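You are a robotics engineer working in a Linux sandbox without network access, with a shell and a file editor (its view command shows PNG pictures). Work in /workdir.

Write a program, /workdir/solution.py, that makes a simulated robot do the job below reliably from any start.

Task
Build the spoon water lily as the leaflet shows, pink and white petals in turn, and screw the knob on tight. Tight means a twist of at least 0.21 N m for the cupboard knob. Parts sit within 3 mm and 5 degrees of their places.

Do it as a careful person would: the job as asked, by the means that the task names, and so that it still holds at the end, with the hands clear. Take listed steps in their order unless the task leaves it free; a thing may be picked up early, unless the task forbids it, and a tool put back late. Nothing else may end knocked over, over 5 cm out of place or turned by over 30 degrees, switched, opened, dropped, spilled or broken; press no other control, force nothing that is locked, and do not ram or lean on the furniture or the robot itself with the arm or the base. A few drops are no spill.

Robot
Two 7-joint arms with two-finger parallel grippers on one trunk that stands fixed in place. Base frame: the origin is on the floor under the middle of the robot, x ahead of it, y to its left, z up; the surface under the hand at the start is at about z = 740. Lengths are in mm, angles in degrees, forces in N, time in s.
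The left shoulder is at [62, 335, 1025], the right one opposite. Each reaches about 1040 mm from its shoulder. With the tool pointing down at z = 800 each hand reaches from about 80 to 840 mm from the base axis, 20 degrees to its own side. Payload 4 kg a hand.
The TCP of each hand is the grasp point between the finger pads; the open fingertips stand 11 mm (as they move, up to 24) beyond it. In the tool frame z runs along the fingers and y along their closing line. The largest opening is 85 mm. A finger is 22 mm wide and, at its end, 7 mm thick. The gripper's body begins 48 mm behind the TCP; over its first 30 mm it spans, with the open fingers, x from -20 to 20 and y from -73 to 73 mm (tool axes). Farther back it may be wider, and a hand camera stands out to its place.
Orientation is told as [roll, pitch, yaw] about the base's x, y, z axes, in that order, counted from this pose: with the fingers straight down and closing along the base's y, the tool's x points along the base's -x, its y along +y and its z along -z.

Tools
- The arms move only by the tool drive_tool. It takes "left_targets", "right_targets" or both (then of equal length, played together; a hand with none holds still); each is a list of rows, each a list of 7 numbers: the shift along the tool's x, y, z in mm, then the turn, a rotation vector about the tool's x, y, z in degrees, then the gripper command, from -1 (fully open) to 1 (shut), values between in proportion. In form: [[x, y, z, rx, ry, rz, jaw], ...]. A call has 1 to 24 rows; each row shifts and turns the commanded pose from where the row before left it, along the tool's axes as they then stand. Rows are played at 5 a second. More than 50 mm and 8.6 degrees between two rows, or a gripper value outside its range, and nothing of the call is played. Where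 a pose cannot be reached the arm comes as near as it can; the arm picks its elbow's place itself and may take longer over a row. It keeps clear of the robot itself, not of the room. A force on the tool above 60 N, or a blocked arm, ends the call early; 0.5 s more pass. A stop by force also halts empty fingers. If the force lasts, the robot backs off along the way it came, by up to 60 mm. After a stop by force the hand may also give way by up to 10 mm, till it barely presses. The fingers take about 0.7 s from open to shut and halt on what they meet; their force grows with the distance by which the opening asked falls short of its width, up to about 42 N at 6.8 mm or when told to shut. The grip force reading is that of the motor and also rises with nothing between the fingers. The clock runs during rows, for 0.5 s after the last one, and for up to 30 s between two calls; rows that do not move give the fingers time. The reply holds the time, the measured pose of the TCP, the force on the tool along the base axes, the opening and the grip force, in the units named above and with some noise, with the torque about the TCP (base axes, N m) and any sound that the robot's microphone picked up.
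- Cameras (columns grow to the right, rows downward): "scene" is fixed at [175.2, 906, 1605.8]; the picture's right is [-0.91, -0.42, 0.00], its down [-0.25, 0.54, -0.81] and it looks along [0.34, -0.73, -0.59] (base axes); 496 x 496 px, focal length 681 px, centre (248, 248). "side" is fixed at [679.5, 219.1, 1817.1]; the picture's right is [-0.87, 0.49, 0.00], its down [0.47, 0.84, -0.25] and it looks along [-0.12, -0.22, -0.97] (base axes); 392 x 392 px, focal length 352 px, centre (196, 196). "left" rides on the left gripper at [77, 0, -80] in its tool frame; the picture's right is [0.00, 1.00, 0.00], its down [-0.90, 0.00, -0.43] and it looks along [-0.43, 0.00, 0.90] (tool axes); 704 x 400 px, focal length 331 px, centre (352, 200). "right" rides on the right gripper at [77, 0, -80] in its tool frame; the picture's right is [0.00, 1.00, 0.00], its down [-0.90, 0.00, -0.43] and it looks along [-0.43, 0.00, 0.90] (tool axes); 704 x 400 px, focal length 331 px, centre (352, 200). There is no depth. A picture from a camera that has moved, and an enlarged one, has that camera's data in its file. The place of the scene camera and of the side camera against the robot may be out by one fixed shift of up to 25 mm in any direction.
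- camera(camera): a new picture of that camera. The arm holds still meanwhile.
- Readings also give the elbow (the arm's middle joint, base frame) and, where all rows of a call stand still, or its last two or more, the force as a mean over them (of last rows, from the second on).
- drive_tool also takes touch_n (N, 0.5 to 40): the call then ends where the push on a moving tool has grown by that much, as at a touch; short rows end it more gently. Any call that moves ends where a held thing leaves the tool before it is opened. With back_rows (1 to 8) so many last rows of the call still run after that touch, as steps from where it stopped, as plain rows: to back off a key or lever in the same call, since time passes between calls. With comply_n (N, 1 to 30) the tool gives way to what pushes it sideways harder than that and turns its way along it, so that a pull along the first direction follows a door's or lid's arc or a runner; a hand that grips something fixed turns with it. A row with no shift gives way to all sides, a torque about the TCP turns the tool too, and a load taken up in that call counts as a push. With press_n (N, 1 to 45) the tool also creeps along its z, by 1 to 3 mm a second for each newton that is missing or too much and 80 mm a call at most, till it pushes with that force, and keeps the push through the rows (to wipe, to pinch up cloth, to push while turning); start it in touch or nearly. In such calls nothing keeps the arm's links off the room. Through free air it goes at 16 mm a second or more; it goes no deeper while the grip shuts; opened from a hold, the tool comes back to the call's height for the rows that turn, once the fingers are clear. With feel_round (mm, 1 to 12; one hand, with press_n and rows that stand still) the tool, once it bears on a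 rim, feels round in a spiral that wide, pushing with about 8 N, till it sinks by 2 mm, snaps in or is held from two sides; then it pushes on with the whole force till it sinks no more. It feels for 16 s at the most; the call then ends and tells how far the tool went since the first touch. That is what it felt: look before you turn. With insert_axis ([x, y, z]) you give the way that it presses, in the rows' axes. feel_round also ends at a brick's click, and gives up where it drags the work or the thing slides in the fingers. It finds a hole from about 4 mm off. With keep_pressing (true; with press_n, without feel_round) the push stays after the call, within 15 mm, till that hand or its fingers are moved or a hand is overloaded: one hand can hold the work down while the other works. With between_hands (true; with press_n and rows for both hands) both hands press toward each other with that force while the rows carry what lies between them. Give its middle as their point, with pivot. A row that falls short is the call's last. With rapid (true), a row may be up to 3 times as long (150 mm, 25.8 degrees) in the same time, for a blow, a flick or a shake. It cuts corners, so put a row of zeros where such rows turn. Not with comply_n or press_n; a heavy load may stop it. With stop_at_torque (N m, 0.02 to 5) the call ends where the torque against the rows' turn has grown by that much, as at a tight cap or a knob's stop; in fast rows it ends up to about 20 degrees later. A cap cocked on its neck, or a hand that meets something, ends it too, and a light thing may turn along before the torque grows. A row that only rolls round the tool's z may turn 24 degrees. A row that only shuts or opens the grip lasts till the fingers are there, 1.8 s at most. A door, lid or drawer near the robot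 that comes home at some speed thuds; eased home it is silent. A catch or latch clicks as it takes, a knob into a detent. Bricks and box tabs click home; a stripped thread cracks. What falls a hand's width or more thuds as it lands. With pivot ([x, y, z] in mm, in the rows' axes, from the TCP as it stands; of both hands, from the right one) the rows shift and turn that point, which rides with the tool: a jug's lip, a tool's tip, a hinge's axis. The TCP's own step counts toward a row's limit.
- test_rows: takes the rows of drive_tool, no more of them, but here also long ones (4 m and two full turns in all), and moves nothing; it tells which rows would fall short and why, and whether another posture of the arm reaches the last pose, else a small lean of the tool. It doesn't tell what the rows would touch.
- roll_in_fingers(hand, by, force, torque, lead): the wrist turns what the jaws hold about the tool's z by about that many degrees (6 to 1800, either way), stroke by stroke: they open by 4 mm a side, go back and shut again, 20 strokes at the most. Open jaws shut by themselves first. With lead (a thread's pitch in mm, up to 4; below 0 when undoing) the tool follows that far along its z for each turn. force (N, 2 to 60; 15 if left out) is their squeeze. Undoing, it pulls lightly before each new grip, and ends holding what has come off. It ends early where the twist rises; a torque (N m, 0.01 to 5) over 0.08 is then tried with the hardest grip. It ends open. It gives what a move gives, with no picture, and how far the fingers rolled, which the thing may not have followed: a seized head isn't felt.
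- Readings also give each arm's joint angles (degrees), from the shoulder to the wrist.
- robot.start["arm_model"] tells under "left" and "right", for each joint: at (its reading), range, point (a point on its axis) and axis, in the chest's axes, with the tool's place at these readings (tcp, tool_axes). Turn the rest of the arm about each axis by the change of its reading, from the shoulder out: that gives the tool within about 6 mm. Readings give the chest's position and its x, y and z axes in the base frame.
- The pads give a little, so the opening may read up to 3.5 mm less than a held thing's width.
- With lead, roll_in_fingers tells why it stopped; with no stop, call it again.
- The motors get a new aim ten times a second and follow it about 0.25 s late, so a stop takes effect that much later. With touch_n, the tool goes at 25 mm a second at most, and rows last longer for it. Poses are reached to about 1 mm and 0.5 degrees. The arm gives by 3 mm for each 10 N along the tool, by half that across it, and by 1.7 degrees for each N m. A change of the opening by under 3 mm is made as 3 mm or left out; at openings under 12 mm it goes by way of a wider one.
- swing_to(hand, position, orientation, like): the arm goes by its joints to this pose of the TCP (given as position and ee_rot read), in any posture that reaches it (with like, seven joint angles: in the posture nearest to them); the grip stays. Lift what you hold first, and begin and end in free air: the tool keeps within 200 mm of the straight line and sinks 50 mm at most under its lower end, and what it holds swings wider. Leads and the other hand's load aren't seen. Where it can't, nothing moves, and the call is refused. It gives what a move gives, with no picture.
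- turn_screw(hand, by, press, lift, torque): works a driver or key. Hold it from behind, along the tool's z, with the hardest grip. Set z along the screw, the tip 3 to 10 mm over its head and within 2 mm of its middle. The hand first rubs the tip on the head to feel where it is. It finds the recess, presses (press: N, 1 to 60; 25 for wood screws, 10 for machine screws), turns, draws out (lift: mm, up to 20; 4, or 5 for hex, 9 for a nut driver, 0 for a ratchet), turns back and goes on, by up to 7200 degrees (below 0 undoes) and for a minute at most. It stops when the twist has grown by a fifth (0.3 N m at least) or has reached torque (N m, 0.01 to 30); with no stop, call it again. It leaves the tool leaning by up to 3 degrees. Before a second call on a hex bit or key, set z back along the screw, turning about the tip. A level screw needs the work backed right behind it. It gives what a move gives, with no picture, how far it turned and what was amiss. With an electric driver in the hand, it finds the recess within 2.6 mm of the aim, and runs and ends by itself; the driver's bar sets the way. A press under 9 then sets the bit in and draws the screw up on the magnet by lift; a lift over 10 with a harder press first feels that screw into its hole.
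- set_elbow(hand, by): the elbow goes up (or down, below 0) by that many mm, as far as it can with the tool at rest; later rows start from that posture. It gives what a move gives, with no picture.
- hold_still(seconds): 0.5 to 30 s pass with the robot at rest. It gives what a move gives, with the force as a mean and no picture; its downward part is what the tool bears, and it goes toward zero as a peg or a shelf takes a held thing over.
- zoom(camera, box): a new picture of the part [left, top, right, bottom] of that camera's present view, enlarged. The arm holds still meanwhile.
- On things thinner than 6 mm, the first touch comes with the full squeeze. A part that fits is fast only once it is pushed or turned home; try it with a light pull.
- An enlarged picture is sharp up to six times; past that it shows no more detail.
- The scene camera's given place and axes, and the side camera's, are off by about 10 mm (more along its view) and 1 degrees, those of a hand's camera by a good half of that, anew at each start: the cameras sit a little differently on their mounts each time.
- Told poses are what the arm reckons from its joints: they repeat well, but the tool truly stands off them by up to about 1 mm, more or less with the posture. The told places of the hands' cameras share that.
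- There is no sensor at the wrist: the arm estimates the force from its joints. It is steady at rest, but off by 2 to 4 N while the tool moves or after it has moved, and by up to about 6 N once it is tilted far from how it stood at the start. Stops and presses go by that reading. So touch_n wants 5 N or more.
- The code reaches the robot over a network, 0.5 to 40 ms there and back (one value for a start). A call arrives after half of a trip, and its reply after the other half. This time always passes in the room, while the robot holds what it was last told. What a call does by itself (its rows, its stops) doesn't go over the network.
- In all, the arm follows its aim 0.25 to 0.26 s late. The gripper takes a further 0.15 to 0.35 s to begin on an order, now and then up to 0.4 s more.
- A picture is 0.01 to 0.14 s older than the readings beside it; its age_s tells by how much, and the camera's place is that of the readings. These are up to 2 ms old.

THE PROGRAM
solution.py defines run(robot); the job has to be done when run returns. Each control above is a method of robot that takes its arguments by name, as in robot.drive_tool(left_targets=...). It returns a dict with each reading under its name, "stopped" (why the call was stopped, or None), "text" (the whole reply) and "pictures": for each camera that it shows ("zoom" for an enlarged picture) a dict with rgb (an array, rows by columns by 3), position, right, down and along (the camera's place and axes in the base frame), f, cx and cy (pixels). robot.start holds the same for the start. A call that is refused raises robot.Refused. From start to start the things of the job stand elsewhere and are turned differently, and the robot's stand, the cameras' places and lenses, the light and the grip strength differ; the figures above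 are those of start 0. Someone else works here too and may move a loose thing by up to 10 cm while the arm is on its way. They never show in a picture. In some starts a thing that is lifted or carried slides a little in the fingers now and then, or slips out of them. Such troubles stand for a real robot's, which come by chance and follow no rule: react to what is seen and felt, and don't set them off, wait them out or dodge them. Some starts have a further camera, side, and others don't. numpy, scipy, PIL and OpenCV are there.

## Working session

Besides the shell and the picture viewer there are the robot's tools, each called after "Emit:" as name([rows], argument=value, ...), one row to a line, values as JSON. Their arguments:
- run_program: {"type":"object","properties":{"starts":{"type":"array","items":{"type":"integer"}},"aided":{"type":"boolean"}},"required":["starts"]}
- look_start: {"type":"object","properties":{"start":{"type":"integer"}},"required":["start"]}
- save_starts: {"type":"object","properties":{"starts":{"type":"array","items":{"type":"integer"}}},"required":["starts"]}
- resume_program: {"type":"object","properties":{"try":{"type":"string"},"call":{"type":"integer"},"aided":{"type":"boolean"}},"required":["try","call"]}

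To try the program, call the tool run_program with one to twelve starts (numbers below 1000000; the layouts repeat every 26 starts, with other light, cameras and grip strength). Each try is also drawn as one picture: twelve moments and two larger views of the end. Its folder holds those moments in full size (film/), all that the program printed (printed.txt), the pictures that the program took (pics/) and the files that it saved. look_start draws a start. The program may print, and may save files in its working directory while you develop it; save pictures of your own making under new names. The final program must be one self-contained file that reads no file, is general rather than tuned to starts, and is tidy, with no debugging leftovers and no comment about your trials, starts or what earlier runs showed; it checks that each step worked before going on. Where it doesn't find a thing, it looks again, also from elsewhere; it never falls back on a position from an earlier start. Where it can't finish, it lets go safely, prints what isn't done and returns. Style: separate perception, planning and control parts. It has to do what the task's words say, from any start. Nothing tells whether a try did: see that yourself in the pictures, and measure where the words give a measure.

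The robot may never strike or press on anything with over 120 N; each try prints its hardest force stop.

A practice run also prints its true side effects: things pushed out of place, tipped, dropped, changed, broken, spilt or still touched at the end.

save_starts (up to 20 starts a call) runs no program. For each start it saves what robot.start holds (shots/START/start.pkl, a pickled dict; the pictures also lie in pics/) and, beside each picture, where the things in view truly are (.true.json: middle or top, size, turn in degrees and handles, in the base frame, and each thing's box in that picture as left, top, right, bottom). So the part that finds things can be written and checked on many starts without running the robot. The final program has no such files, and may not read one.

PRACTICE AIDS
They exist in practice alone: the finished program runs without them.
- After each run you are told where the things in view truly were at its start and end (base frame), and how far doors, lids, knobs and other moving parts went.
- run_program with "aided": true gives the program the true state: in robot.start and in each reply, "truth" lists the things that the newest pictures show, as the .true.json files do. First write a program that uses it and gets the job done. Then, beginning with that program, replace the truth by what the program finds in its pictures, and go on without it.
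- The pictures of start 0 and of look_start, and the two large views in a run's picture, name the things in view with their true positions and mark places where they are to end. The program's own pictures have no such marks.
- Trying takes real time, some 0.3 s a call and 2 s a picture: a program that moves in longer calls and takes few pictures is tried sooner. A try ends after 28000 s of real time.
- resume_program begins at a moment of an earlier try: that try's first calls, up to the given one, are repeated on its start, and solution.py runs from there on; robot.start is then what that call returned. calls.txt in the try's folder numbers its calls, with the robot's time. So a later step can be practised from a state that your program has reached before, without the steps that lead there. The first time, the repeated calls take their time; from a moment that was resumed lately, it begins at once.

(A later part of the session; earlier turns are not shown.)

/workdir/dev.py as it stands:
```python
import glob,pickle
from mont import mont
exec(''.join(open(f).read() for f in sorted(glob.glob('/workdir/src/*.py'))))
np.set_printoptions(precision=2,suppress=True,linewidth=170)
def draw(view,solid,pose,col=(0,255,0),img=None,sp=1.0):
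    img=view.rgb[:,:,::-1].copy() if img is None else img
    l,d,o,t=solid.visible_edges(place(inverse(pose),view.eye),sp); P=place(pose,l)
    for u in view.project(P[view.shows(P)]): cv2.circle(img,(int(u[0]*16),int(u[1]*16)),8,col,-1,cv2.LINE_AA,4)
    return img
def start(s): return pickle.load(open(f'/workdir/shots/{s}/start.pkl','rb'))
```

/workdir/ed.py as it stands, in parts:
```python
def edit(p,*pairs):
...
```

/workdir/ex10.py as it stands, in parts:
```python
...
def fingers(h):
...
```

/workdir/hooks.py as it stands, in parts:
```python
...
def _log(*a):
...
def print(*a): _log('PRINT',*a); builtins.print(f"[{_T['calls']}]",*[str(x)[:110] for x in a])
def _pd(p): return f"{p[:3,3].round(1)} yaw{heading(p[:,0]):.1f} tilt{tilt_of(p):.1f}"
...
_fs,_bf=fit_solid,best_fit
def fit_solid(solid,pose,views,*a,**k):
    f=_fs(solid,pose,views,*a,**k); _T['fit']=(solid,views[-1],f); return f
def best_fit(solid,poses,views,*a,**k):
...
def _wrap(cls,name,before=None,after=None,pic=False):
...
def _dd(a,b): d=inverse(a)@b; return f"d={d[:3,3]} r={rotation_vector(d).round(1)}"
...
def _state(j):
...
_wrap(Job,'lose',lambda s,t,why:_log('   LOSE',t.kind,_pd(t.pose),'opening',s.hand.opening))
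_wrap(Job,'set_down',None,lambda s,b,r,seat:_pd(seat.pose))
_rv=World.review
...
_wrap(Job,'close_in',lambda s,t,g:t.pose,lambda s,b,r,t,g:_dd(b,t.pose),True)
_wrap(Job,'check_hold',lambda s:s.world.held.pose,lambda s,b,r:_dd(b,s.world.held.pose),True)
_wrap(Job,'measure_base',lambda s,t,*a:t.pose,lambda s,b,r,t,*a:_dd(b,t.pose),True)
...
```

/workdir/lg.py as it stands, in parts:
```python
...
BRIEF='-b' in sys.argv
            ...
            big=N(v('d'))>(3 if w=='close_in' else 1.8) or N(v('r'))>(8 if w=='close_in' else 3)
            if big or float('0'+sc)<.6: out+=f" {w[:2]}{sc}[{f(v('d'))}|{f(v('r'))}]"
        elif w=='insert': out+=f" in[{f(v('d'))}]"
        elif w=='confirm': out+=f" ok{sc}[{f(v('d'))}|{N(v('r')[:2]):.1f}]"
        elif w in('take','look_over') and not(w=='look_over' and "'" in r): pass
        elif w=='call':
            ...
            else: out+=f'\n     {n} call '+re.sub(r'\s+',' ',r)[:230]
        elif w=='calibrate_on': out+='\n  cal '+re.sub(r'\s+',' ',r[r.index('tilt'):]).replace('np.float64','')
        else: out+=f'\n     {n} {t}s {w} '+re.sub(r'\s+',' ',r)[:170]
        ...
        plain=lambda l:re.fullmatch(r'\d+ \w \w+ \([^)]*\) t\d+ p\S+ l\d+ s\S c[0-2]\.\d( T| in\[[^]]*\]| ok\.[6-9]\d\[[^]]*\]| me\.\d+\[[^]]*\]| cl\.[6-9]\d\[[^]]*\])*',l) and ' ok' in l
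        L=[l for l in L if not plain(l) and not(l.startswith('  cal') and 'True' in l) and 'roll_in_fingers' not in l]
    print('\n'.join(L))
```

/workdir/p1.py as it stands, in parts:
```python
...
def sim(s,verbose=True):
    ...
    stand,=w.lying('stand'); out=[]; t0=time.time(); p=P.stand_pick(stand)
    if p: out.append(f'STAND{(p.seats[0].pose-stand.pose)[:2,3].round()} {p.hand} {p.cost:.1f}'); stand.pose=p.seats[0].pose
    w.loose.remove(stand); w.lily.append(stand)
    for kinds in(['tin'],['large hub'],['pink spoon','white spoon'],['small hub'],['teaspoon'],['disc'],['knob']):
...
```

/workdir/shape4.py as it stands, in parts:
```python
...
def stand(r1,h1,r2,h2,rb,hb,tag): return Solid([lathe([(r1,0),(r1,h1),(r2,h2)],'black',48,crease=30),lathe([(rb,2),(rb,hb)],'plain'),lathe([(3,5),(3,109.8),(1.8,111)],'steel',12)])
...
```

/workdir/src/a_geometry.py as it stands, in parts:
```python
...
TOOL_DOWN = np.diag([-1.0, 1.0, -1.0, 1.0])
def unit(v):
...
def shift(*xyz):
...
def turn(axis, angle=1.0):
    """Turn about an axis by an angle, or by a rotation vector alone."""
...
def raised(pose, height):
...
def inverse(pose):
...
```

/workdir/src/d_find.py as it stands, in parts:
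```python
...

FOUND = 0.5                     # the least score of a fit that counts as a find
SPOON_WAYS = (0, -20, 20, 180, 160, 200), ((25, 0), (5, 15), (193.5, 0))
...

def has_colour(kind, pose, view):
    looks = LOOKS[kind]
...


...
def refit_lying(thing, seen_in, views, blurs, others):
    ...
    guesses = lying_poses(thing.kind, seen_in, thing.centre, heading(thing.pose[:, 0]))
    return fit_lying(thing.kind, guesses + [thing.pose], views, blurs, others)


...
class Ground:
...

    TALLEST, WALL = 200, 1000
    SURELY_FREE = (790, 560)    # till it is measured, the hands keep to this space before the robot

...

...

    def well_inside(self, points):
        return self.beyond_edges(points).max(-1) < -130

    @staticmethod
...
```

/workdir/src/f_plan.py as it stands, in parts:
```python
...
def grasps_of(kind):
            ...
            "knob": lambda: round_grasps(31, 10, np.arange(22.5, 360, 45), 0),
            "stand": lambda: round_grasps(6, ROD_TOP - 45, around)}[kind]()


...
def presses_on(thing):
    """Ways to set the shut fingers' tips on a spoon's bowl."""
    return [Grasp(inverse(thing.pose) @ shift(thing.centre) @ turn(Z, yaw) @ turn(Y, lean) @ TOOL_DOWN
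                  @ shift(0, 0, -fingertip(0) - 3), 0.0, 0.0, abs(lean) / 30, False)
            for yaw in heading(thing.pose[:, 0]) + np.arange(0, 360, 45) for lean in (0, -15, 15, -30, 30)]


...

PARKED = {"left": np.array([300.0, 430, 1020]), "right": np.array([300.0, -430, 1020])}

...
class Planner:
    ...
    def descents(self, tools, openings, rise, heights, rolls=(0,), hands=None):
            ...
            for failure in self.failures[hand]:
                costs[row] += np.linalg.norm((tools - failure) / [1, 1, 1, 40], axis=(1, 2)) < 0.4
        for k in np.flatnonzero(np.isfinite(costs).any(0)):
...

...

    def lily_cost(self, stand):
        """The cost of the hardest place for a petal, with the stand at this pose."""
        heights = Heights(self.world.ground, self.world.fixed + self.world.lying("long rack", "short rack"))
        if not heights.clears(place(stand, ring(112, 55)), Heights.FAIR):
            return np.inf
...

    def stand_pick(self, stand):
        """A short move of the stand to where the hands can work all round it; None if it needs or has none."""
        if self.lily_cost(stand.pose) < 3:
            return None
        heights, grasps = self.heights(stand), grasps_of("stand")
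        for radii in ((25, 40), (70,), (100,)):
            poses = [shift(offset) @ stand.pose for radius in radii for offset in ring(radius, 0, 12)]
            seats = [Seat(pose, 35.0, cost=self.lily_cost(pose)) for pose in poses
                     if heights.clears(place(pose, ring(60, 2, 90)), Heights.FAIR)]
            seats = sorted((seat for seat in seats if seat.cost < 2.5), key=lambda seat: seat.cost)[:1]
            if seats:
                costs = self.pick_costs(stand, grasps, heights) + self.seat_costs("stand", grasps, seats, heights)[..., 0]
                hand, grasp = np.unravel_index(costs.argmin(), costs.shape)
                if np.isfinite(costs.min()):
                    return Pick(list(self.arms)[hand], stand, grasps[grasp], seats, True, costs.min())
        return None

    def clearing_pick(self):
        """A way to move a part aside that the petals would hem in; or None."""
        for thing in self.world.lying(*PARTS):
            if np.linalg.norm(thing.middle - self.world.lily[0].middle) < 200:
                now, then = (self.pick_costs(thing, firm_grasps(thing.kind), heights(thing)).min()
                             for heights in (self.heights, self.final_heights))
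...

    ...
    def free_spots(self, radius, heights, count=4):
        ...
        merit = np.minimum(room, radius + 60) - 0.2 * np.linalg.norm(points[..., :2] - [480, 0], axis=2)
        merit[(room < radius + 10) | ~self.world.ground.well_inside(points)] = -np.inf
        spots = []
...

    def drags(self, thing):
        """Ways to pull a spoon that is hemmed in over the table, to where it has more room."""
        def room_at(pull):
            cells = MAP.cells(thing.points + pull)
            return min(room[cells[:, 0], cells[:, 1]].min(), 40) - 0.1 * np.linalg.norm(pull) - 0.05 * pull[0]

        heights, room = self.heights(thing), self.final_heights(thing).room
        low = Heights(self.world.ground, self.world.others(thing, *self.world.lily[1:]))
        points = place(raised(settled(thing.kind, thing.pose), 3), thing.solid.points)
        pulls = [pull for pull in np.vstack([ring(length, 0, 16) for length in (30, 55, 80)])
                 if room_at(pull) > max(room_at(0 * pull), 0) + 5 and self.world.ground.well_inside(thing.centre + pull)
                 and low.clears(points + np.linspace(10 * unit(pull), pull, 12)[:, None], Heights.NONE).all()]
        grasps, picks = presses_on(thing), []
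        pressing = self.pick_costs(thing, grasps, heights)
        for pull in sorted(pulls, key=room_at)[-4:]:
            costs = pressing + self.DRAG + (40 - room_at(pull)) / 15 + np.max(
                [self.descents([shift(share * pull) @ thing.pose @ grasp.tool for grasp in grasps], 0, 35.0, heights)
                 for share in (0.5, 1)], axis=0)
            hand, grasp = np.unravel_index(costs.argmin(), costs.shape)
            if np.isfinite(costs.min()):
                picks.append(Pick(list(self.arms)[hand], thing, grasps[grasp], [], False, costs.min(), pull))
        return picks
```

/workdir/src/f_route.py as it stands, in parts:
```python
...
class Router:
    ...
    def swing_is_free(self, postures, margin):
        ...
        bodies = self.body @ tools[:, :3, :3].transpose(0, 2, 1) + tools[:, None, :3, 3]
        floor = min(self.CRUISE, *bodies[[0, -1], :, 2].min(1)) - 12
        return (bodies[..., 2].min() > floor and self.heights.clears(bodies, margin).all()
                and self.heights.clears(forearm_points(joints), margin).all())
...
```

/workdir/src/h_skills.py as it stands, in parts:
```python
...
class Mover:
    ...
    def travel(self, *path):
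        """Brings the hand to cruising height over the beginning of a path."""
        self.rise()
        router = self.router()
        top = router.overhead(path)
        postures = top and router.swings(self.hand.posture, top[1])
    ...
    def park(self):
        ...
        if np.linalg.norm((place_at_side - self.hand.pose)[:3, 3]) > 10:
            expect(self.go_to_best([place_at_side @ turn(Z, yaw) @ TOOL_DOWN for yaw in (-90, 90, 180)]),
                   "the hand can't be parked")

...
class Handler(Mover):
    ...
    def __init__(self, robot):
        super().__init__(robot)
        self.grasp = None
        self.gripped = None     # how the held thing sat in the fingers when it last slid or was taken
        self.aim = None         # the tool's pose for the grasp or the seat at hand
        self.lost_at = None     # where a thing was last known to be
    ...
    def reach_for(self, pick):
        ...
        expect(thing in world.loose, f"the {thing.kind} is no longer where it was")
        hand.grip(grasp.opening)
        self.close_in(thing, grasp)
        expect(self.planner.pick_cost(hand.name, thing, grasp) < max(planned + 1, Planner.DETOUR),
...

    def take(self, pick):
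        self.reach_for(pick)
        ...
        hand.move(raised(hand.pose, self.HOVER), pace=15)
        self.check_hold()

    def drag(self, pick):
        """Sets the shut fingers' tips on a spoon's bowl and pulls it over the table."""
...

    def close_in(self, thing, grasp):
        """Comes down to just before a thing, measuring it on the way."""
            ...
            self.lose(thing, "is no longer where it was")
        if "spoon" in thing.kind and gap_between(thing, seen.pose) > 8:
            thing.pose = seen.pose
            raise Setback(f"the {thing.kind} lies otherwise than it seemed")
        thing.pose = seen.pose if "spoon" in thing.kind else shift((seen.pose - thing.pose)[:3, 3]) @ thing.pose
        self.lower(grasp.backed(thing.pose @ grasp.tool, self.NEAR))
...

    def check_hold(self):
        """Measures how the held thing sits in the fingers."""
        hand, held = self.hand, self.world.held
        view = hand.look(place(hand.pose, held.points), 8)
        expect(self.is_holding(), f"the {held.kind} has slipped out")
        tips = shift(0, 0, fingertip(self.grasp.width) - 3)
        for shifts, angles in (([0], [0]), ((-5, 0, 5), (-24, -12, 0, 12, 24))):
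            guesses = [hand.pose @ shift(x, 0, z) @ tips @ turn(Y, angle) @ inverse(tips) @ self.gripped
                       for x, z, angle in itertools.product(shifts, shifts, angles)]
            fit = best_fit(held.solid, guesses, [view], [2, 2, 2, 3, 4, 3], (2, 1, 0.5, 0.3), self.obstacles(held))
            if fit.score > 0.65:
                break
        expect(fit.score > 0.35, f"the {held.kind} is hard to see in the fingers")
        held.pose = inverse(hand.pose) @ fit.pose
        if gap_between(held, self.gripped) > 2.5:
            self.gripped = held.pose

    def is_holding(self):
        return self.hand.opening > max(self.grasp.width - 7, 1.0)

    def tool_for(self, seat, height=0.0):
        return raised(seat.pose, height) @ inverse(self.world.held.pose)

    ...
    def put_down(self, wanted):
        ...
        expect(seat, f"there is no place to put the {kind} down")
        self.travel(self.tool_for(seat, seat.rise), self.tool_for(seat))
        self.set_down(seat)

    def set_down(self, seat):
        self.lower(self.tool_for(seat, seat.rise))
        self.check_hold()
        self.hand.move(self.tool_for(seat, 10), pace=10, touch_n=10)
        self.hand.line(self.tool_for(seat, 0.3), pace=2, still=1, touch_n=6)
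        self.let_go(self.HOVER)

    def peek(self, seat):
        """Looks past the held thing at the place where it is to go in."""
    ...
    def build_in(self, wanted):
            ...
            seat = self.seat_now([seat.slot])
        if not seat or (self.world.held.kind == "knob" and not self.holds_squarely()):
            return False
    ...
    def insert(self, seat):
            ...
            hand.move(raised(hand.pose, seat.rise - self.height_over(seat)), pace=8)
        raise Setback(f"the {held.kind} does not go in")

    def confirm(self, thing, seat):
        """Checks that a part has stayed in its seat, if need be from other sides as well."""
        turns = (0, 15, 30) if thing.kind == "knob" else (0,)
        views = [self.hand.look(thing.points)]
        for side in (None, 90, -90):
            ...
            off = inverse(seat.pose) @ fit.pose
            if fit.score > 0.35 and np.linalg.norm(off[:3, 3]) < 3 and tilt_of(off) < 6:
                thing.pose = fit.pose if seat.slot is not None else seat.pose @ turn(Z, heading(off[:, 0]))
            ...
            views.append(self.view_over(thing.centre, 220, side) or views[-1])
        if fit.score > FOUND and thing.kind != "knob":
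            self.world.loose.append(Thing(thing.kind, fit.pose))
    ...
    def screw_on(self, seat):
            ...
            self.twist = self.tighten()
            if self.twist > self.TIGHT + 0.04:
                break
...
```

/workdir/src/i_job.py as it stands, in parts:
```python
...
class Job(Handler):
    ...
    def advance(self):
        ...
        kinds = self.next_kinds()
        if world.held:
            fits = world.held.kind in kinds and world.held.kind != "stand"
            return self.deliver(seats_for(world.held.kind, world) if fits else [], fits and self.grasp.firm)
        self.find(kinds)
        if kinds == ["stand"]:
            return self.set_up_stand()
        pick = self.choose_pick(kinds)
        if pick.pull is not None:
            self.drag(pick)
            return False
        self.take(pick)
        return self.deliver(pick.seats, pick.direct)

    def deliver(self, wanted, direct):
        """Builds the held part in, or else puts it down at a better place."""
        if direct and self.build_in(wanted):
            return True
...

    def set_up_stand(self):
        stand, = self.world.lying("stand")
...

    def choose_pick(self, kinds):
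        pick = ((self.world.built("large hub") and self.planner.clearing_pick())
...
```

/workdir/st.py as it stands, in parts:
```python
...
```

View /workdir/v/m.jpg

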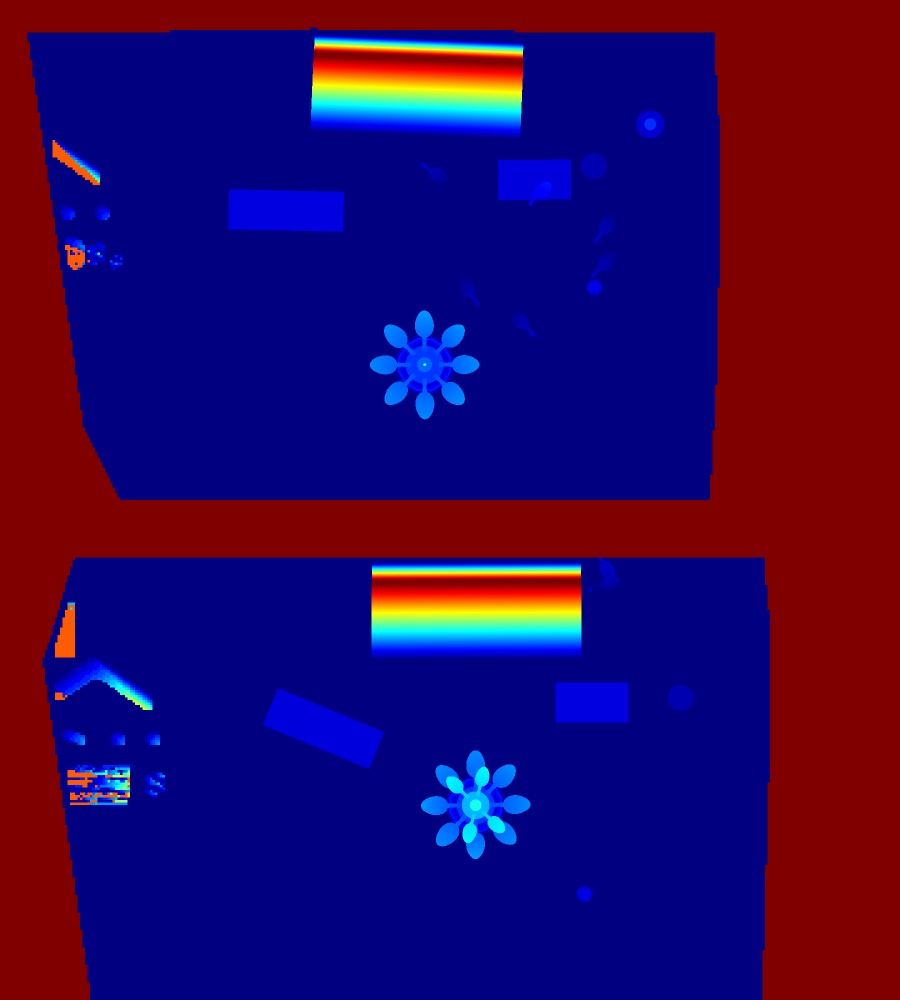

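```bash
cd /workdir; cat > q4.py <<'EOF'
from st import *
w,P,S=state('runs/033_start9/state_1169.pkl'); H=P.heights()
for t in w.lying('teaspoon'):
  print(pd(t.pose)); G=grasps_of('teaspoon'); c=P.pick_costs(t,G,P.heights(t)); print('finite',np.isfinite(c).sum(1),c.min())
  arm=P.arms['right']; q0=arm.postures_along([[shift(PARKED['right'])@turn(Z,-90)@TOOL_DOWN]])[0][0,0]
  for k in np.argsort(c[1])[:4]:
    if not np.isfinite(c[1,k]): break
    g=G[k]; T=t.pose@g.tool
    for op in(85,round(g.opening)):
        R=Router(arm,hand_points(op,True),H); top=R.overhead([raised(T,35),T])
        print(' c%.1f w%.0f lean %.0f op'%(c[1,k],g.width,angle_between(T[:3,2],-Z)),op,top and (top[0][:3,3].round(),top[1].round(),[H.clears(place(top[0],R.body),m) for m in(H.WIDE,H.ROOMY,H.NONE)], H.clears(forearm_points(arm.forward(top[1][None])[1]),H.NONE), R.swings(q0,top[1]) is not None))
EOF
python q4.py
```

```text
[ 917.7 -279.1  760.9] yaw-80.0 tilt155.7
finite [0 0] inf
[ 997.8 -293.9  740.3] yaw-148.0 tilt19.4
finite [0 2] 5.191335417020264
 c5.2 w28 lean 44 op 85 (array([ 949., -320.,  894.]), array([  -7.,   69.,    0.,   32.,  -33.,   45., -124.]), [np.False_, np.False_, np.False_], array([ True]), False)
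 c5.2 w28 lean 44 op 36 (array([ 949., -320.,  901.]), array([  -7.,   69.,    0.,   31.,  -33.,   46., -125.]), [np.False_, np.False_, np.True_], array([ True]), True)
 c5.2 w28 lean 44 op 85 (array([ 949., -320.,  894.]), array([ -7.,  69.,   0.,  32., -33.,  45.,  56.]), [np.False_, np.False_, np.False_], array([ True]), False)
 c5.2 w28 lean 44 op 36 (array([ 949., -320.,  901.]), array([ -7.,  69.,   0.,  31., -33.,  46.,  55.]), [np.False_, np.False_, np.True_], array([ True]), True)
```

```bash
cd /workdir; ls runs/033_start9/pics | awk -F_ '$1>1140' | grep png | tr '\n' ' '; python mont.py v/m.jpg 3 0.66 runs/033_start9/fit_11[2-7]* $(ls runs/033_start9/pics/*.png | sort -t/ -k4 -n | tail -6)
```

```text
1142_zoom.png 1154_zoom.png 1164_right.png 1165_zoom.png 1166_zoom.png 1167_zoom.png 1168_zoom.png 1172_right.png 1173_zoom.png 1174_zoom.png 1175_zoom.png 1176_zoom.png 1179_right.png 1183_zoom.png 1190_right.png 1194_zoom.png 1205_right.png 1206_zoom.png 1207_zoom.png 1208_zoom.png 1209_zoom.png 1215_right.png 1216_zoom.png 1217_zoom.png 1218_zoom.png 1219_zoom.png 1223_right.png 1227_zoom.png 
```

View /workdir/v/m.jpg

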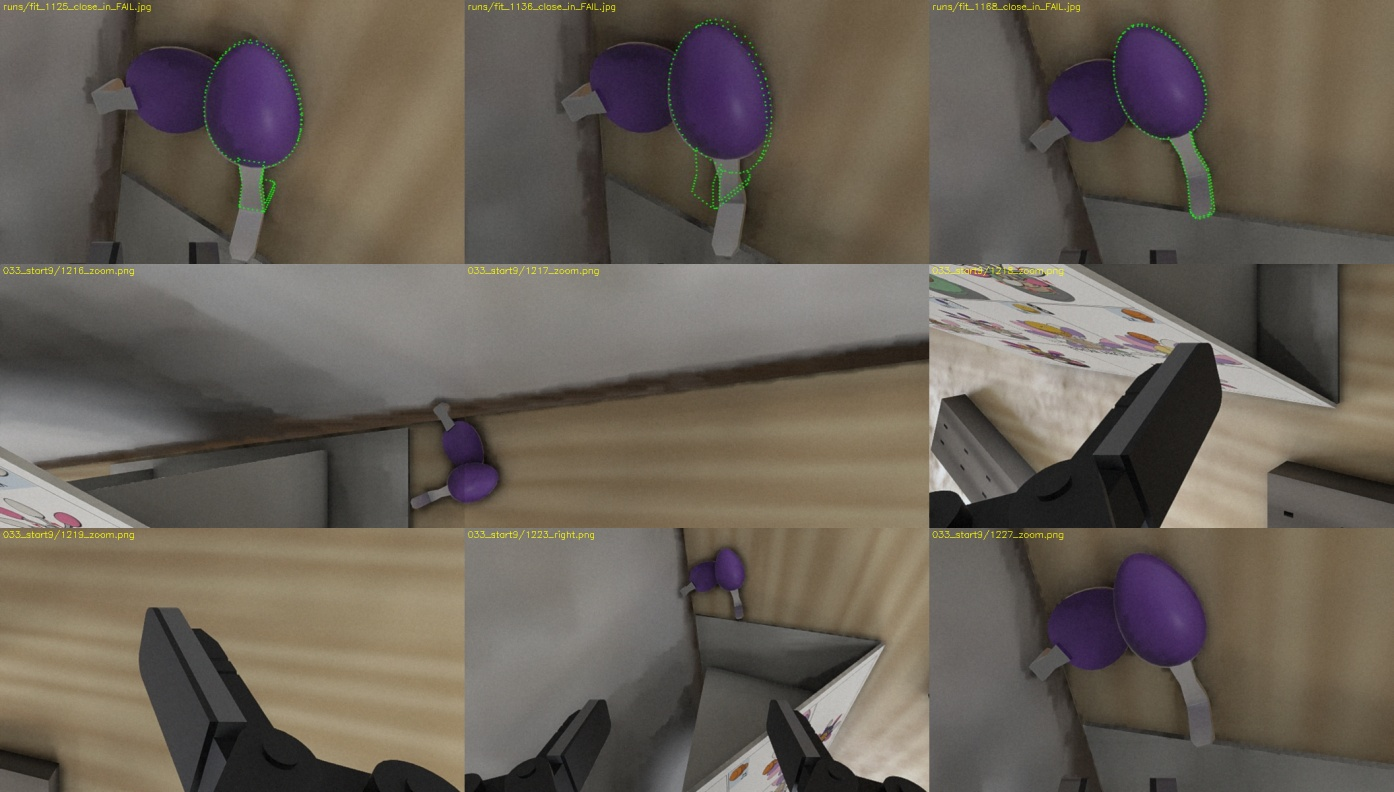

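```bash
cd /workdir; cat > e1.py <<'EOF'
from ed import edit
edit('d_find.py',
 ("SURELY_FREE = (790, 560)","SURELY_FREE = (790, 510)"),
 ("""    def well_inside(self, points):
        return self.beyond_edges(points).max(-1) < -130
""","""    def inset(self, points):
        \"\"\"How far points are from the table's nearest edge.\"\"\"
        return -self.beyond_edges(points).max(-1)
"""),
 ("""def has_colour(kind""",'''def tumbled_poses(kind, centre, headings):
    """Poses of a thing with its centre at a point, tipped every way."""
    if "spoon" in kind:
        tips = [turn(Y, pitch) @ turn(X, roll) @ inverse(SHAPES[kind].bowl)
                for pitch in (-25, 5, 35) for roll in range(0, 360, 45)]
    else:
        tips = [turn(Y, pitch) @ turn(Z, spin) @ shift(-centre_of(kind))
                for pitch in range(0, 181, 30) for spin in LOOKS[kind].turns[::2]]
    return [shift(centre) @ turn(Z, angle) @ tip for angle in headings for tip in tips]


def has_colour(kind'''),
 ("""    return fit_lying(thing.kind, guesses + [thing.pose], views, blurs, others)
""","""    seen = fit_lying(thing.kind, guesses + [thing.pose], views, blurs, others)
    if "spoon" in thing.kind and seen.score < SURE:
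        guesses = tumbled_poses(thing.kind, seen.centre, heading(seen.pose[:, 0]) + np.array([0, 180]))
        other = fit_lying(thing.kind, guesses, views, blurs, others)
        seen = other if other.score > seen.score + 0.05 else seen
    return seen
"""),
 ("FOUND = 0.5                     # the least score of a fit that counts as a find","FOUND, SURE = 0.5, 0.77         # the least score of a fit that counts as a find, and as beyond doubt"))
edit('f_plan.py',
 ("round_grasps(6, ROD_TOP - 45, around)","round_grasps(6, ROD_TOP - 60, around)"),
 ("""    return [Grasp(inverse(thing.pose) @ shift(thing.centre) @ turn(Z, yaw) @ turn(Y, lean) @ TOOL_DOWN
                  @ shift(0, 0, -fingertip(0) - 3), 0.0, 0.0, abs(lean) / 30, False)
            for yaw in heading(thing.pose[:, 0]) + np.arange(0, 360, 45) for lean in (0, -15, 15, -30, 30)]
""","""    leans = np.vstack([np.zeros(3), *(ring(angle, 0, 8) for angle in (15, 30, 45, 58))])
    return [Grasp(inverse(thing.pose) @ shift(thing.centre + 3 * Z) @ turn(lean) @ turn(Z, yaw) @ TOOL_DOWN
                  @ shift(0, 0, -fingertip(0)), 0.0, 0.0, np.linalg.norm(lean) / 30, False)
            for yaw in heading(thing.pose[:, 0]) + np.arange(0, 360, 45) for lean in leans]
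"""),
 ('np.array([300.0, 430, 1020]), "right": np.array([300.0, -430, 1020])','np.array([290.0, 410, 1020]), "right": np.array([290.0, -410, 1020])'),
 ("costs[row] += np.linalg.norm((tools - failure) / [1, 1, 1, 40], axis=(1, 2)) < 0.4","costs[row] += 2 * (np.linalg.norm((tools - failure) / [1, 1, 1, 40], axis=(1, 2)) < 0.4)"),
 ("""        heights = Heights(self.world.ground, self.world.fixed + self.world.lying("long rack", "short rack"))
        if not heights.clears""","        if not heights.clears"),
 ("def lily_cost(self, stand):","def lily_cost(self, stand, heights):"),
 (("    def stand_pick(self","    def clearing_pick("),'''    def stand_pick(self, stand):
        """The next move to get the stand to where the hands can work all round it; None if it is there,
        or can't be brought there."""
        def base_along(pull):
            return place(stand.pose, ring(60, 2, 90)) + np.linspace(8 * unit(pull), pull, 8)[:, None]

        lasting = Heights(self.world.ground, [thing for thing in self.world.things if thing.kind not in PARTS])
        if self.lily_cost(stand.pose, lasting) < 3:
            return None
        pulls = [pull for pull in np.vstack([ring(length, 0, 12) for length in (25, 45, 70, 100)])
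                 if pull[0] < 1 and lasting.clears(base_along(pull), Heights.TIGHT).all()]
        costs = [self.lily_cost(shift(pull) @ stand.pose, lasting) + np.linalg.norm(pull) / 60 for pull in pulls]
        for pull in (pulls[k] for k in np.argsort(costs)[:6] if costs[k] < 4):
            swept = base_along(pull).reshape(-1, 3)
            blocking = [thing for thing in self.world.lying(*PARTS[1:])
                        if not Heights(self.world.ground, [thing]).clears(swept, Heights.FAIR)]
            pick = self.detour(blocking[0], []) if blocking else self.drag_by(stand, grasps_of("stand"), pull, 0.0)
            if pick:
                return pick
        return None

'''),
 ("~self.world.ground.well_inside(points)]","(self.world.ground.inset(points) < 130)]"),
 (("    def drags(self, thing):",None),'''    def drags(self, thing):
        """Ways to pull a spoon that is hemmed in over the table, to where it has more room."""
        def merit(pull):
            cells = MAP.cells(thing.points + pull)
            return (min(room[cells[:, 0], cells[:, 1]].min(), 40) - 0.1 * np.linalg.norm(pull) - 0.05 * pull[0]
                    + 0.3 * min(self.world.ground.inset(thing.centre + pull) - 130, 0))

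        room = self.final_heights(thing).room
        low = Heights(self.world.ground, self.world.others(thing, *self.world.lily[1:]))
        points = place(raised(settled(thing.kind, thing.pose), 3), thing.solid.points)
        pulls = [pull for pull in np.vstack([ring(length, 0, 16) for length in (30, 55, 80)])
                 if merit(pull) > merit(0 * pull) + 5
                 and low.clears(points + np.linspace(12 * unit(pull), pull, 12)[:, None], Heights.NONE).all()]
        picks = [self.drag_by(thing, presses_on(thing), pull, self.DRAG + (40 - merit(pull)) / 30)
                 for pull in sorted(pulls, key=merit)[-3:]]
        return [pick for pick in picks if pick]

    def drag_by(self, thing, grasps, pull, cost):
        """The best of these grasps for one pull; or None."""
        heights, tools = self.heights(thing), thing.pose @ np.array([grasp.tool for grasp in grasps])
        costs = np.max([self.descents(shift(share * pull) @ tools, grasps[0].opening, 35.0, heights)
                        for share in (0, 0.5, 1)], axis=0) + [cost + grasp.cost for grasp in grasps]
        hand, grasp = np.unravel_index(costs.argmin(), costs.shape)
        if np.isfinite(costs.min()):
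            return Pick(list(self.arms)[hand], thing, grasps[grasp], [], False, costs.min(), pull)
        return None
'''))
edit('f_route.py',
 ("""        floor = min(self.CRUISE, *bodies[[0, -1], :, 2].min(1)) - 12
""","""        if margin == Heights.NONE:
            bodies = bodies[:, self.heights.clears(bodies[0, :, None], margin)]
        floor = min(self.CRUISE, *bodies[[0, -1], :, 2].min(1)) - 12
"""))
edit('h_skills.py',
 ("""            expect(self.go_to_best([place_at_side @ turn(Z, yaw) @ TOOL_DOWN for yaw in (-90, 90, 180)]),
                   "the hand can't be parked")""",
  """            tools = [place_at_side @ turn(Z, yaw) @ TOOL_DOWN for yaw in (90 * self.hand.side, 180)]
            expect(self.go_to_best(tools), "the hand can't be parked")"""),
 ("""        self.grasp = None
""","""        self.grasp = None
        self.firm = False       # whether the present hold is good for building the thing in
"""),
 ("""        self.rise()
        hand.grip(WIDEST)
        self.travel(raised(thing.pose @ grasp.tool""","""        self.rise()
        hand.grip(grasp.opening)
        self.travel(raised(thing.pose @ grasp.tool"""),
 ("""        hand.grip(grasp.opening)
        self.close_in(thing, grasp)""","        self.close_in(thing, grasp)"),
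 (("    def take(self, pick):","    def close_in("),'''    def seize(self, pick):
        self.reach_for(pick)
        hand, thing, grasp = self.hand, pick.thing, pick.grasp
        hand.line(thing.pose @ grasp.tool, pace=2, still=1, touch_n=7)
        if np.linalg.norm((hand.pose - thing.pose @ grasp.tool)[:3, 3]) > 2.5:
            self.lose(thing, "can't be reached: the fingers met something")
        hand.grip(0)
        if not -6 < hand.opening - grasp.width < 2.5 or hand.opening < 1.5:
            hand.grip(grasp.opening)
            hand.move(grasp.backed(hand.pose, self.NEAR))
            self.lose(thing, "is not between the fingers as it should be")
        self.world.loose.remove(thing)

    def take(self, pick):
        self.seize(pick)
        self.grasp, self.firm, self.gripped = pick.grasp, pick.grasp.firm, inverse(self.hand.pose) @ pick.thing.pose
        self.world.held, self.lost_at = Thing(pick.thing.kind, self.gripped), None
        self.hand.move(raised(self.hand.pose, self.HOVER), pace=15)
        self.aim = None
        self.check_hold()

    def drag(self, pick):
        """Pulls a thing over the table: the stand by its rod, a spoon with the shut fingers' tips on its bowl."""
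        if pick.thing.kind == "stand":
            self.seize(pick)
            self.hand.line(shift(pick.pull) @ self.hand.pose, pace=3, still=2)
            self.hand.grip(pick.grasp.opening)
        else:
            self.reach_for(pick)
            self.hand.line(raised(pick.thing.pose @ pick.grasp.tool, -16), pace=2, touch_n=6)
            self.world.loose.remove(pick.thing)
            self.hand.line(shift(pick.pull) @ self.hand.pose, pace=4, press_n=6, insert_axis=self.hand.downward)
        self.lost_at = pick.thing.centre + pick.pull
        self.hand.move(raised(self.hand.pose, 2 * self.HOVER if pick.grasp.width else self.HOVER), pace=10)

'''),
 ("""        if "spoon" in thing.kind and gap_between(thing, seen.pose) > 8:""","""        if "spoon" in thing.kind and gap_between(thing, seen.pose) > 8 and (
                grasp.width or np.linalg.norm(seen.centre - thing.centre) > 6):"""),
 ("""        thing.pose = seen.pose if "spoon" in thing.kind else""","""        if not grasp.width:
            thing.pose = shift(seen.centre - thing.centre) @ thing.pose
            return self.lower(grasp.backed(thing.pose @ grasp.tool, self.NEAR))
        thing.pose = seen.pose if "spoon" in thing.kind else"""),
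 (("    def check_hold(self):","    def is_holding("),'''    def check_hold(self):
        """Measures how the held thing sits in the fingers. If it has slid and little of it shows,
        the hold is no longer trusted."""
        hand, held = self.hand, self.world.held
        views, others = [hand.look(place(hand.pose, held.points), 8)], self.obstacles(held)
        expect(self.is_holding(), f"the {held.kind} has slipped out")
        slack, blurs = [1, 1, 1, 3, 3, 3] if "spoon" in held.kind else [2, 2, 2, 3, 4, 3], (2, 1, 0.5, 0.3)
        fit = fit_solid(held.solid, hand.pose @ self.gripped, views, slack, blurs, others)
        if fit.score < 0.6:
            tips = shift(0, 0, fingertip(self.grasp.width) - 3)
            guesses = [hand.pose @ shift(x, 0, z) @ tips @ turn(Y, angle) @ inverse(tips) @ self.gripped
                       for x, z, angle in itertools.product((-5, 0, 5), (-5, 0, 5), range(-24, 25, 12))]
            other = best_fit(held.solid, guesses, views, [2, 2, 2, 3, 4, 3], blurs, others)
            fit = other if other.score > fit.score + 0.15 and other.count > 0.75 * fit.count else fit
        held.pose = inverse(hand.pose) @ fit.pose
        slid = gap_between(held, self.gripped)
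        if fit.score < 0.45 or (slid > 5 and fit.count < 60):
            self.firm = False
        elif slid > 2.5 and fit.count >= 60:
            self.gripped = held.pose

'''),
 (("        self.travel(self.tool_for(seat, seat.rise), self.tool_for(seat))\n        self.set_down","    def peek("),'''        self.travel(self.tool_for(seat, seat.rise), self.tool_for(seat))
        self.lower(self.tool_for(seat, seat.rise))
        self.check_hold()
        if not self.hand.line(self.tool_for(seat, 10), pace=5, touch_n=10):
            self.hand.line(self.tool_for(seat, 0.3), pace=2, still=1, touch_n=6)
        self.let_go(self.HOVER)

'''),
 ("""        if not seat or (self.world.held.kind == "knob" and not self.holds_squarely()):""","""        if not seat or not self.firm or (self.world.held.kind == "knob" and not self.holds_squarely()):"""),
 ("""            self.check_hold()
            if seat.slot is not None:""","""            self.check_hold()
            expect(self.firm, f"the {held.kind} has slid in the fingers")
            if seat.slot is not None:"""),
 ("""        raise Setback(f"the {held.kind} does not go in")""","""        self.firm = False
        raise Setback(f"the {held.kind} does not go in")"""),
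 ("""        turns = (0, 15, 30) if thing.kind == "knob" else (0,)
""","""        turns, enough = (0, 15, 30) if thing.kind == "knob" else (0,), 0.68 if "spoon" in thing.kind else FOUND
"""),
 ("if fit.score > 0.35 and np.linalg.norm(off[:3, 3]) < 3","if fit.score > enough and np.linalg.norm(off[:3, 3]) < 3"),
 ("""if fit.score > FOUND and thing.kind != "knob":""","""if fit.score > enough and thing.kind != "knob":"""),
 ("if self.twist > self.TIGHT + 0.04:","if self.twist > self.TIGHT + 0.07:"))
edit('i_job.py',
 (("        if world.held:\n            fits","    def deliver("),'''        if world.held:
            return self.deliver(seats_for(world.held.kind, world) if world.held.kind in kinds else [])
        self.find(kinds)
        pick = self.planner.stand_pick(world.lying("stand")[0]) if kinds == ["stand"] else self.choose_pick(kinds)
        if not pick:
            world.lily.append(world.lying("stand")[0])
            world.loose.remove(world.crown)
            return True
        if pick.pull is not None:
            self.drag(pick)
            return False
        self.take(pick)
        self.firm &= pick.direct
        return self.deliver(pick.seats)

'''),
 ("def deliver(self, wanted, direct):","def deliver(self, wanted):"),
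 ("if direct and self.build_in(wanted):","if wanted and self.firm and self.build_in(wanted):"),
 (("    def set_up_stand(self):","    def choose_pick("),""))
s=open('hooks.py').read()
s=s.replace("_wrap(Job,'set_down',None,lambda s,b,r,seat:_pd(seat.pose))","_wrap(Job,'let_go',lambda s,r:s.hand.pose@s.world.held.pose,lambda s,b,r,*a:_pd(b))\n_wrap(Job,'recover',lambda s:(_state(s),_log('   at',s.hand.name,s.hand.posture.round(),s.hand.pose[:3,3].round(),'open',s.hand.opening)))")
s=s.replace("def fit_solid(solid,pose,views,*a,**k):","def fit_solid(solid,pose,views,*a,**k):",1)
s=s.replace("_wrap(Job,'check_hold',lambda s:s.world.held.pose,lambda s,b,r:_dd(b,s.world.held.pose),True)","_wrap(Job,'check_hold',lambda s:(s.world.held.pose,s.firm),lambda s,b,r:_dd(b[0],s.world.held.pose)+(' UNFIRM' if b[1] and not s.firm else ''),True)")
open('hooks.py','w').write(s)
s=open('lg.py').read()
s=s.replace("elif w in('take','look_over')","elif w in('take','look_over','let_go','at')").replace("if big or float('0'+sc)<.6: out+=f\" {w[:2]}{sc}","if big or 'UNFIRM' in r or float('0'+sc)<.55: out+=(' UNFIRM' if 'UNFIRM' in r else '')+f\" {w[:2]}{sc}")
s=s.replace("and 'roll_in_fingers' not in l]","and 'roll_in_fingers' not in l and not re.search(r'(CLEAR|RELAY) w(8|10|31|52) s\\S c[01]\\.\\d$',l) and not(' review ' in l and not re.search(r'(review|;) -|tilt(1[0-9][0-9]|[4-9][0-9])',l)) and not re.search(r'call drive_tool .{14} stopped: stopped in row \\d+ .\\w+ hand.: touch',l) and ' END ' not in l and not l.startswith(' in[')]")
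s=s.replace("        elif w=='calibrate_on'","        elif w=='review' and BRIEF and not re.search(r'(^|; )-|tilt(1[0-9][0-9]|[4-9][0-9])',r): pass\n        elif w=='calibrate_on'")
open('lg.py','w').write(s)
EOF
python e1.py; python - <<'EOF'
s=open('/workdir/p1.py').read()
s=s.replace("""    if p: out.append(f'STAND{(p.seats[0].pose-stand.pose)[:2,3].round()} {p.hand} {p.cost:.1f}'); stand.pose=p.seats[0].pose
""","""    for n in range(5):
        if not p: break
        out.append(f'STAND:{p.thing.kind}{p.pull} {p.hand} {p.cost:.1f} {time.time()-t0:.0f}s')
        if p.pull is not None: p.thing.pose=shift(p.pull)@p.thing.pose
        else: p.thing.pose=min(next(P.resting_seats(p.thing.kind,[],p.thing)),key=lambda s:s.cost).pose
        p=P.stand_pick(stand)
""")
open('/workdir/p1.py','w').write(s)
EOF
python build.py hooks.py; (python p1.py q 9 11 > v/a.txt 2>&1 &  python p1.py q 17 5 > v/b.txt 2>&1; wait); cat v/a.txt v/b.txt; cat > q4.py <<'EOF'
from st import *
import time
w,P,S=state('runs/033_start9/state_1169.pkl')
for t in w.lying('teaspoon'):
    t0=time.time(); p=P.detour(t,seats_for('teaspoon',w)); print(pd(t.pose),p and (p.hand,p.cost,p.pull,p.grasp.width,angle_between((t.pose@p.grasp.tool)[:3,2],-Z)),time.time()-t0)
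EOF
python q4.py
```

```text
9 l0.2 | r0.3 | L+w0.1@25 R+t0.3@25 R+t0.1@25 r0.6 r0.6 l0.7 l0.4 l0.4 l0.4 l0.4 L+w4.2DRAG[ 21. -51.] l2.3 | r0.3 | r0.4 r0.5 r0.5 r0.5 r2.0 r2.5 | r0.0 | r2.0 | 23s
11 STAND:pink spoonNone left 0.1 12s STAND:stand[-38.97  22.5    0.  ] left 0.3 23s l0.1 | l0.0 | R+t0.1@25 L+p1.8@25 l0.4 l0.4 l0.4 l0.5 l0.5 l0.8 l0.8 l0.8 | r1.1 | l0.7 l0.5 l1.0 R+t4.1DRAG[-80.   0.] l1.8 R*b3.1@25 l0.9 R*0.8@25 l0.9 | r1.0 | R*0.0@0 l0.3 | 49s
17 l0.1 | r0.8 | R+t0.1@25 r0.4 l0.7 l0.4 l0.7 l0.7 l0.8 l2.1 L+p4.7DRAG[39. 39.] l0.9 | l0.2 | l0.4 r2.0 l2.9 R*0.8@25 l1.7 R*1.1@25 l0.9 R*2.1@25 l1.0 | r0.8 | R*0.3@0 l0.4 | 30s
5 l0.1 | r0.6 | L+t0.1@25 L+p0.5@25 L+t5.5DRAG[31. 74.] L+t0.8@25 R+k0.5@0 r0.4 r0.4 l0.7 l0.4 l0.4 l1.1 l1.6 L*1.8@25 r1.4 | r0.3 | r0.4 r0.6 l0.8 l1.9 r2.5 STUCK ['teaspoon'] [array([ 784., -304.,  762.])]
[ 917.7 -279.1  760.9] yaw-80.0 tilt155.7 None 1.2058484554290771
[ 997.8 -293.9  740.3] yaw-148.0 tilt19.4 ('right', np.float64(6.65883377974264), None, 27.9, 44.126145063620825) 0.7617413997650146
```

```bash
cd /workdir && ls && wc -l src/*.py solution.py
```

```text
build.py
c4.py
c5.py
c6.py
c7.py
c8.py
c9.py
cal1.py
cal2.py
cal3.py
col1.py
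dev.py
e1.py
e2.py
ed.py
ex1.py
ex10.py
ex11.py
ex12.py
ex13.py
ex14.py
ex2.py
ex3.py
ex4.py
ex5.py
ex5lib.py
ex6.py
ex7.py
ex8.py
ex9.py
exb.py
exlib.py
grip1.py
hooks.py
lg.py
m1.py
m2.py
m3.py
m4.py
m5.py
m6.py
mont.py
p0.py
p1.py
p2.py
p3.py
pics
q1.py
q2.py
q3.py
q4.py
runs
s1.py
s2.py
s3.py
s4.py
s5.py
s6.py
s7.py
s8.py
s9.py
shape1.py
shape2.py
shape3.py
shape4.py
shots
showlog.py
sk.py
solution.py
src
st.py
start0
sv.py
t1.py
t2.py
truth.py
v
wm.py
x1.py
   189 src/a_geometry.py
   144 src/b_models.py
   226 src/c_fit.py
   312 src/d_find.py
    87 src/d_world.py
    80 src/e_arm.py
   478 src/f_plan.py
    77 src/f_route.py
   143 src/g_hand.py
   435 src/h_skills.py
   122 src/i_job.py
  2384 solution.py
  4677 total
```

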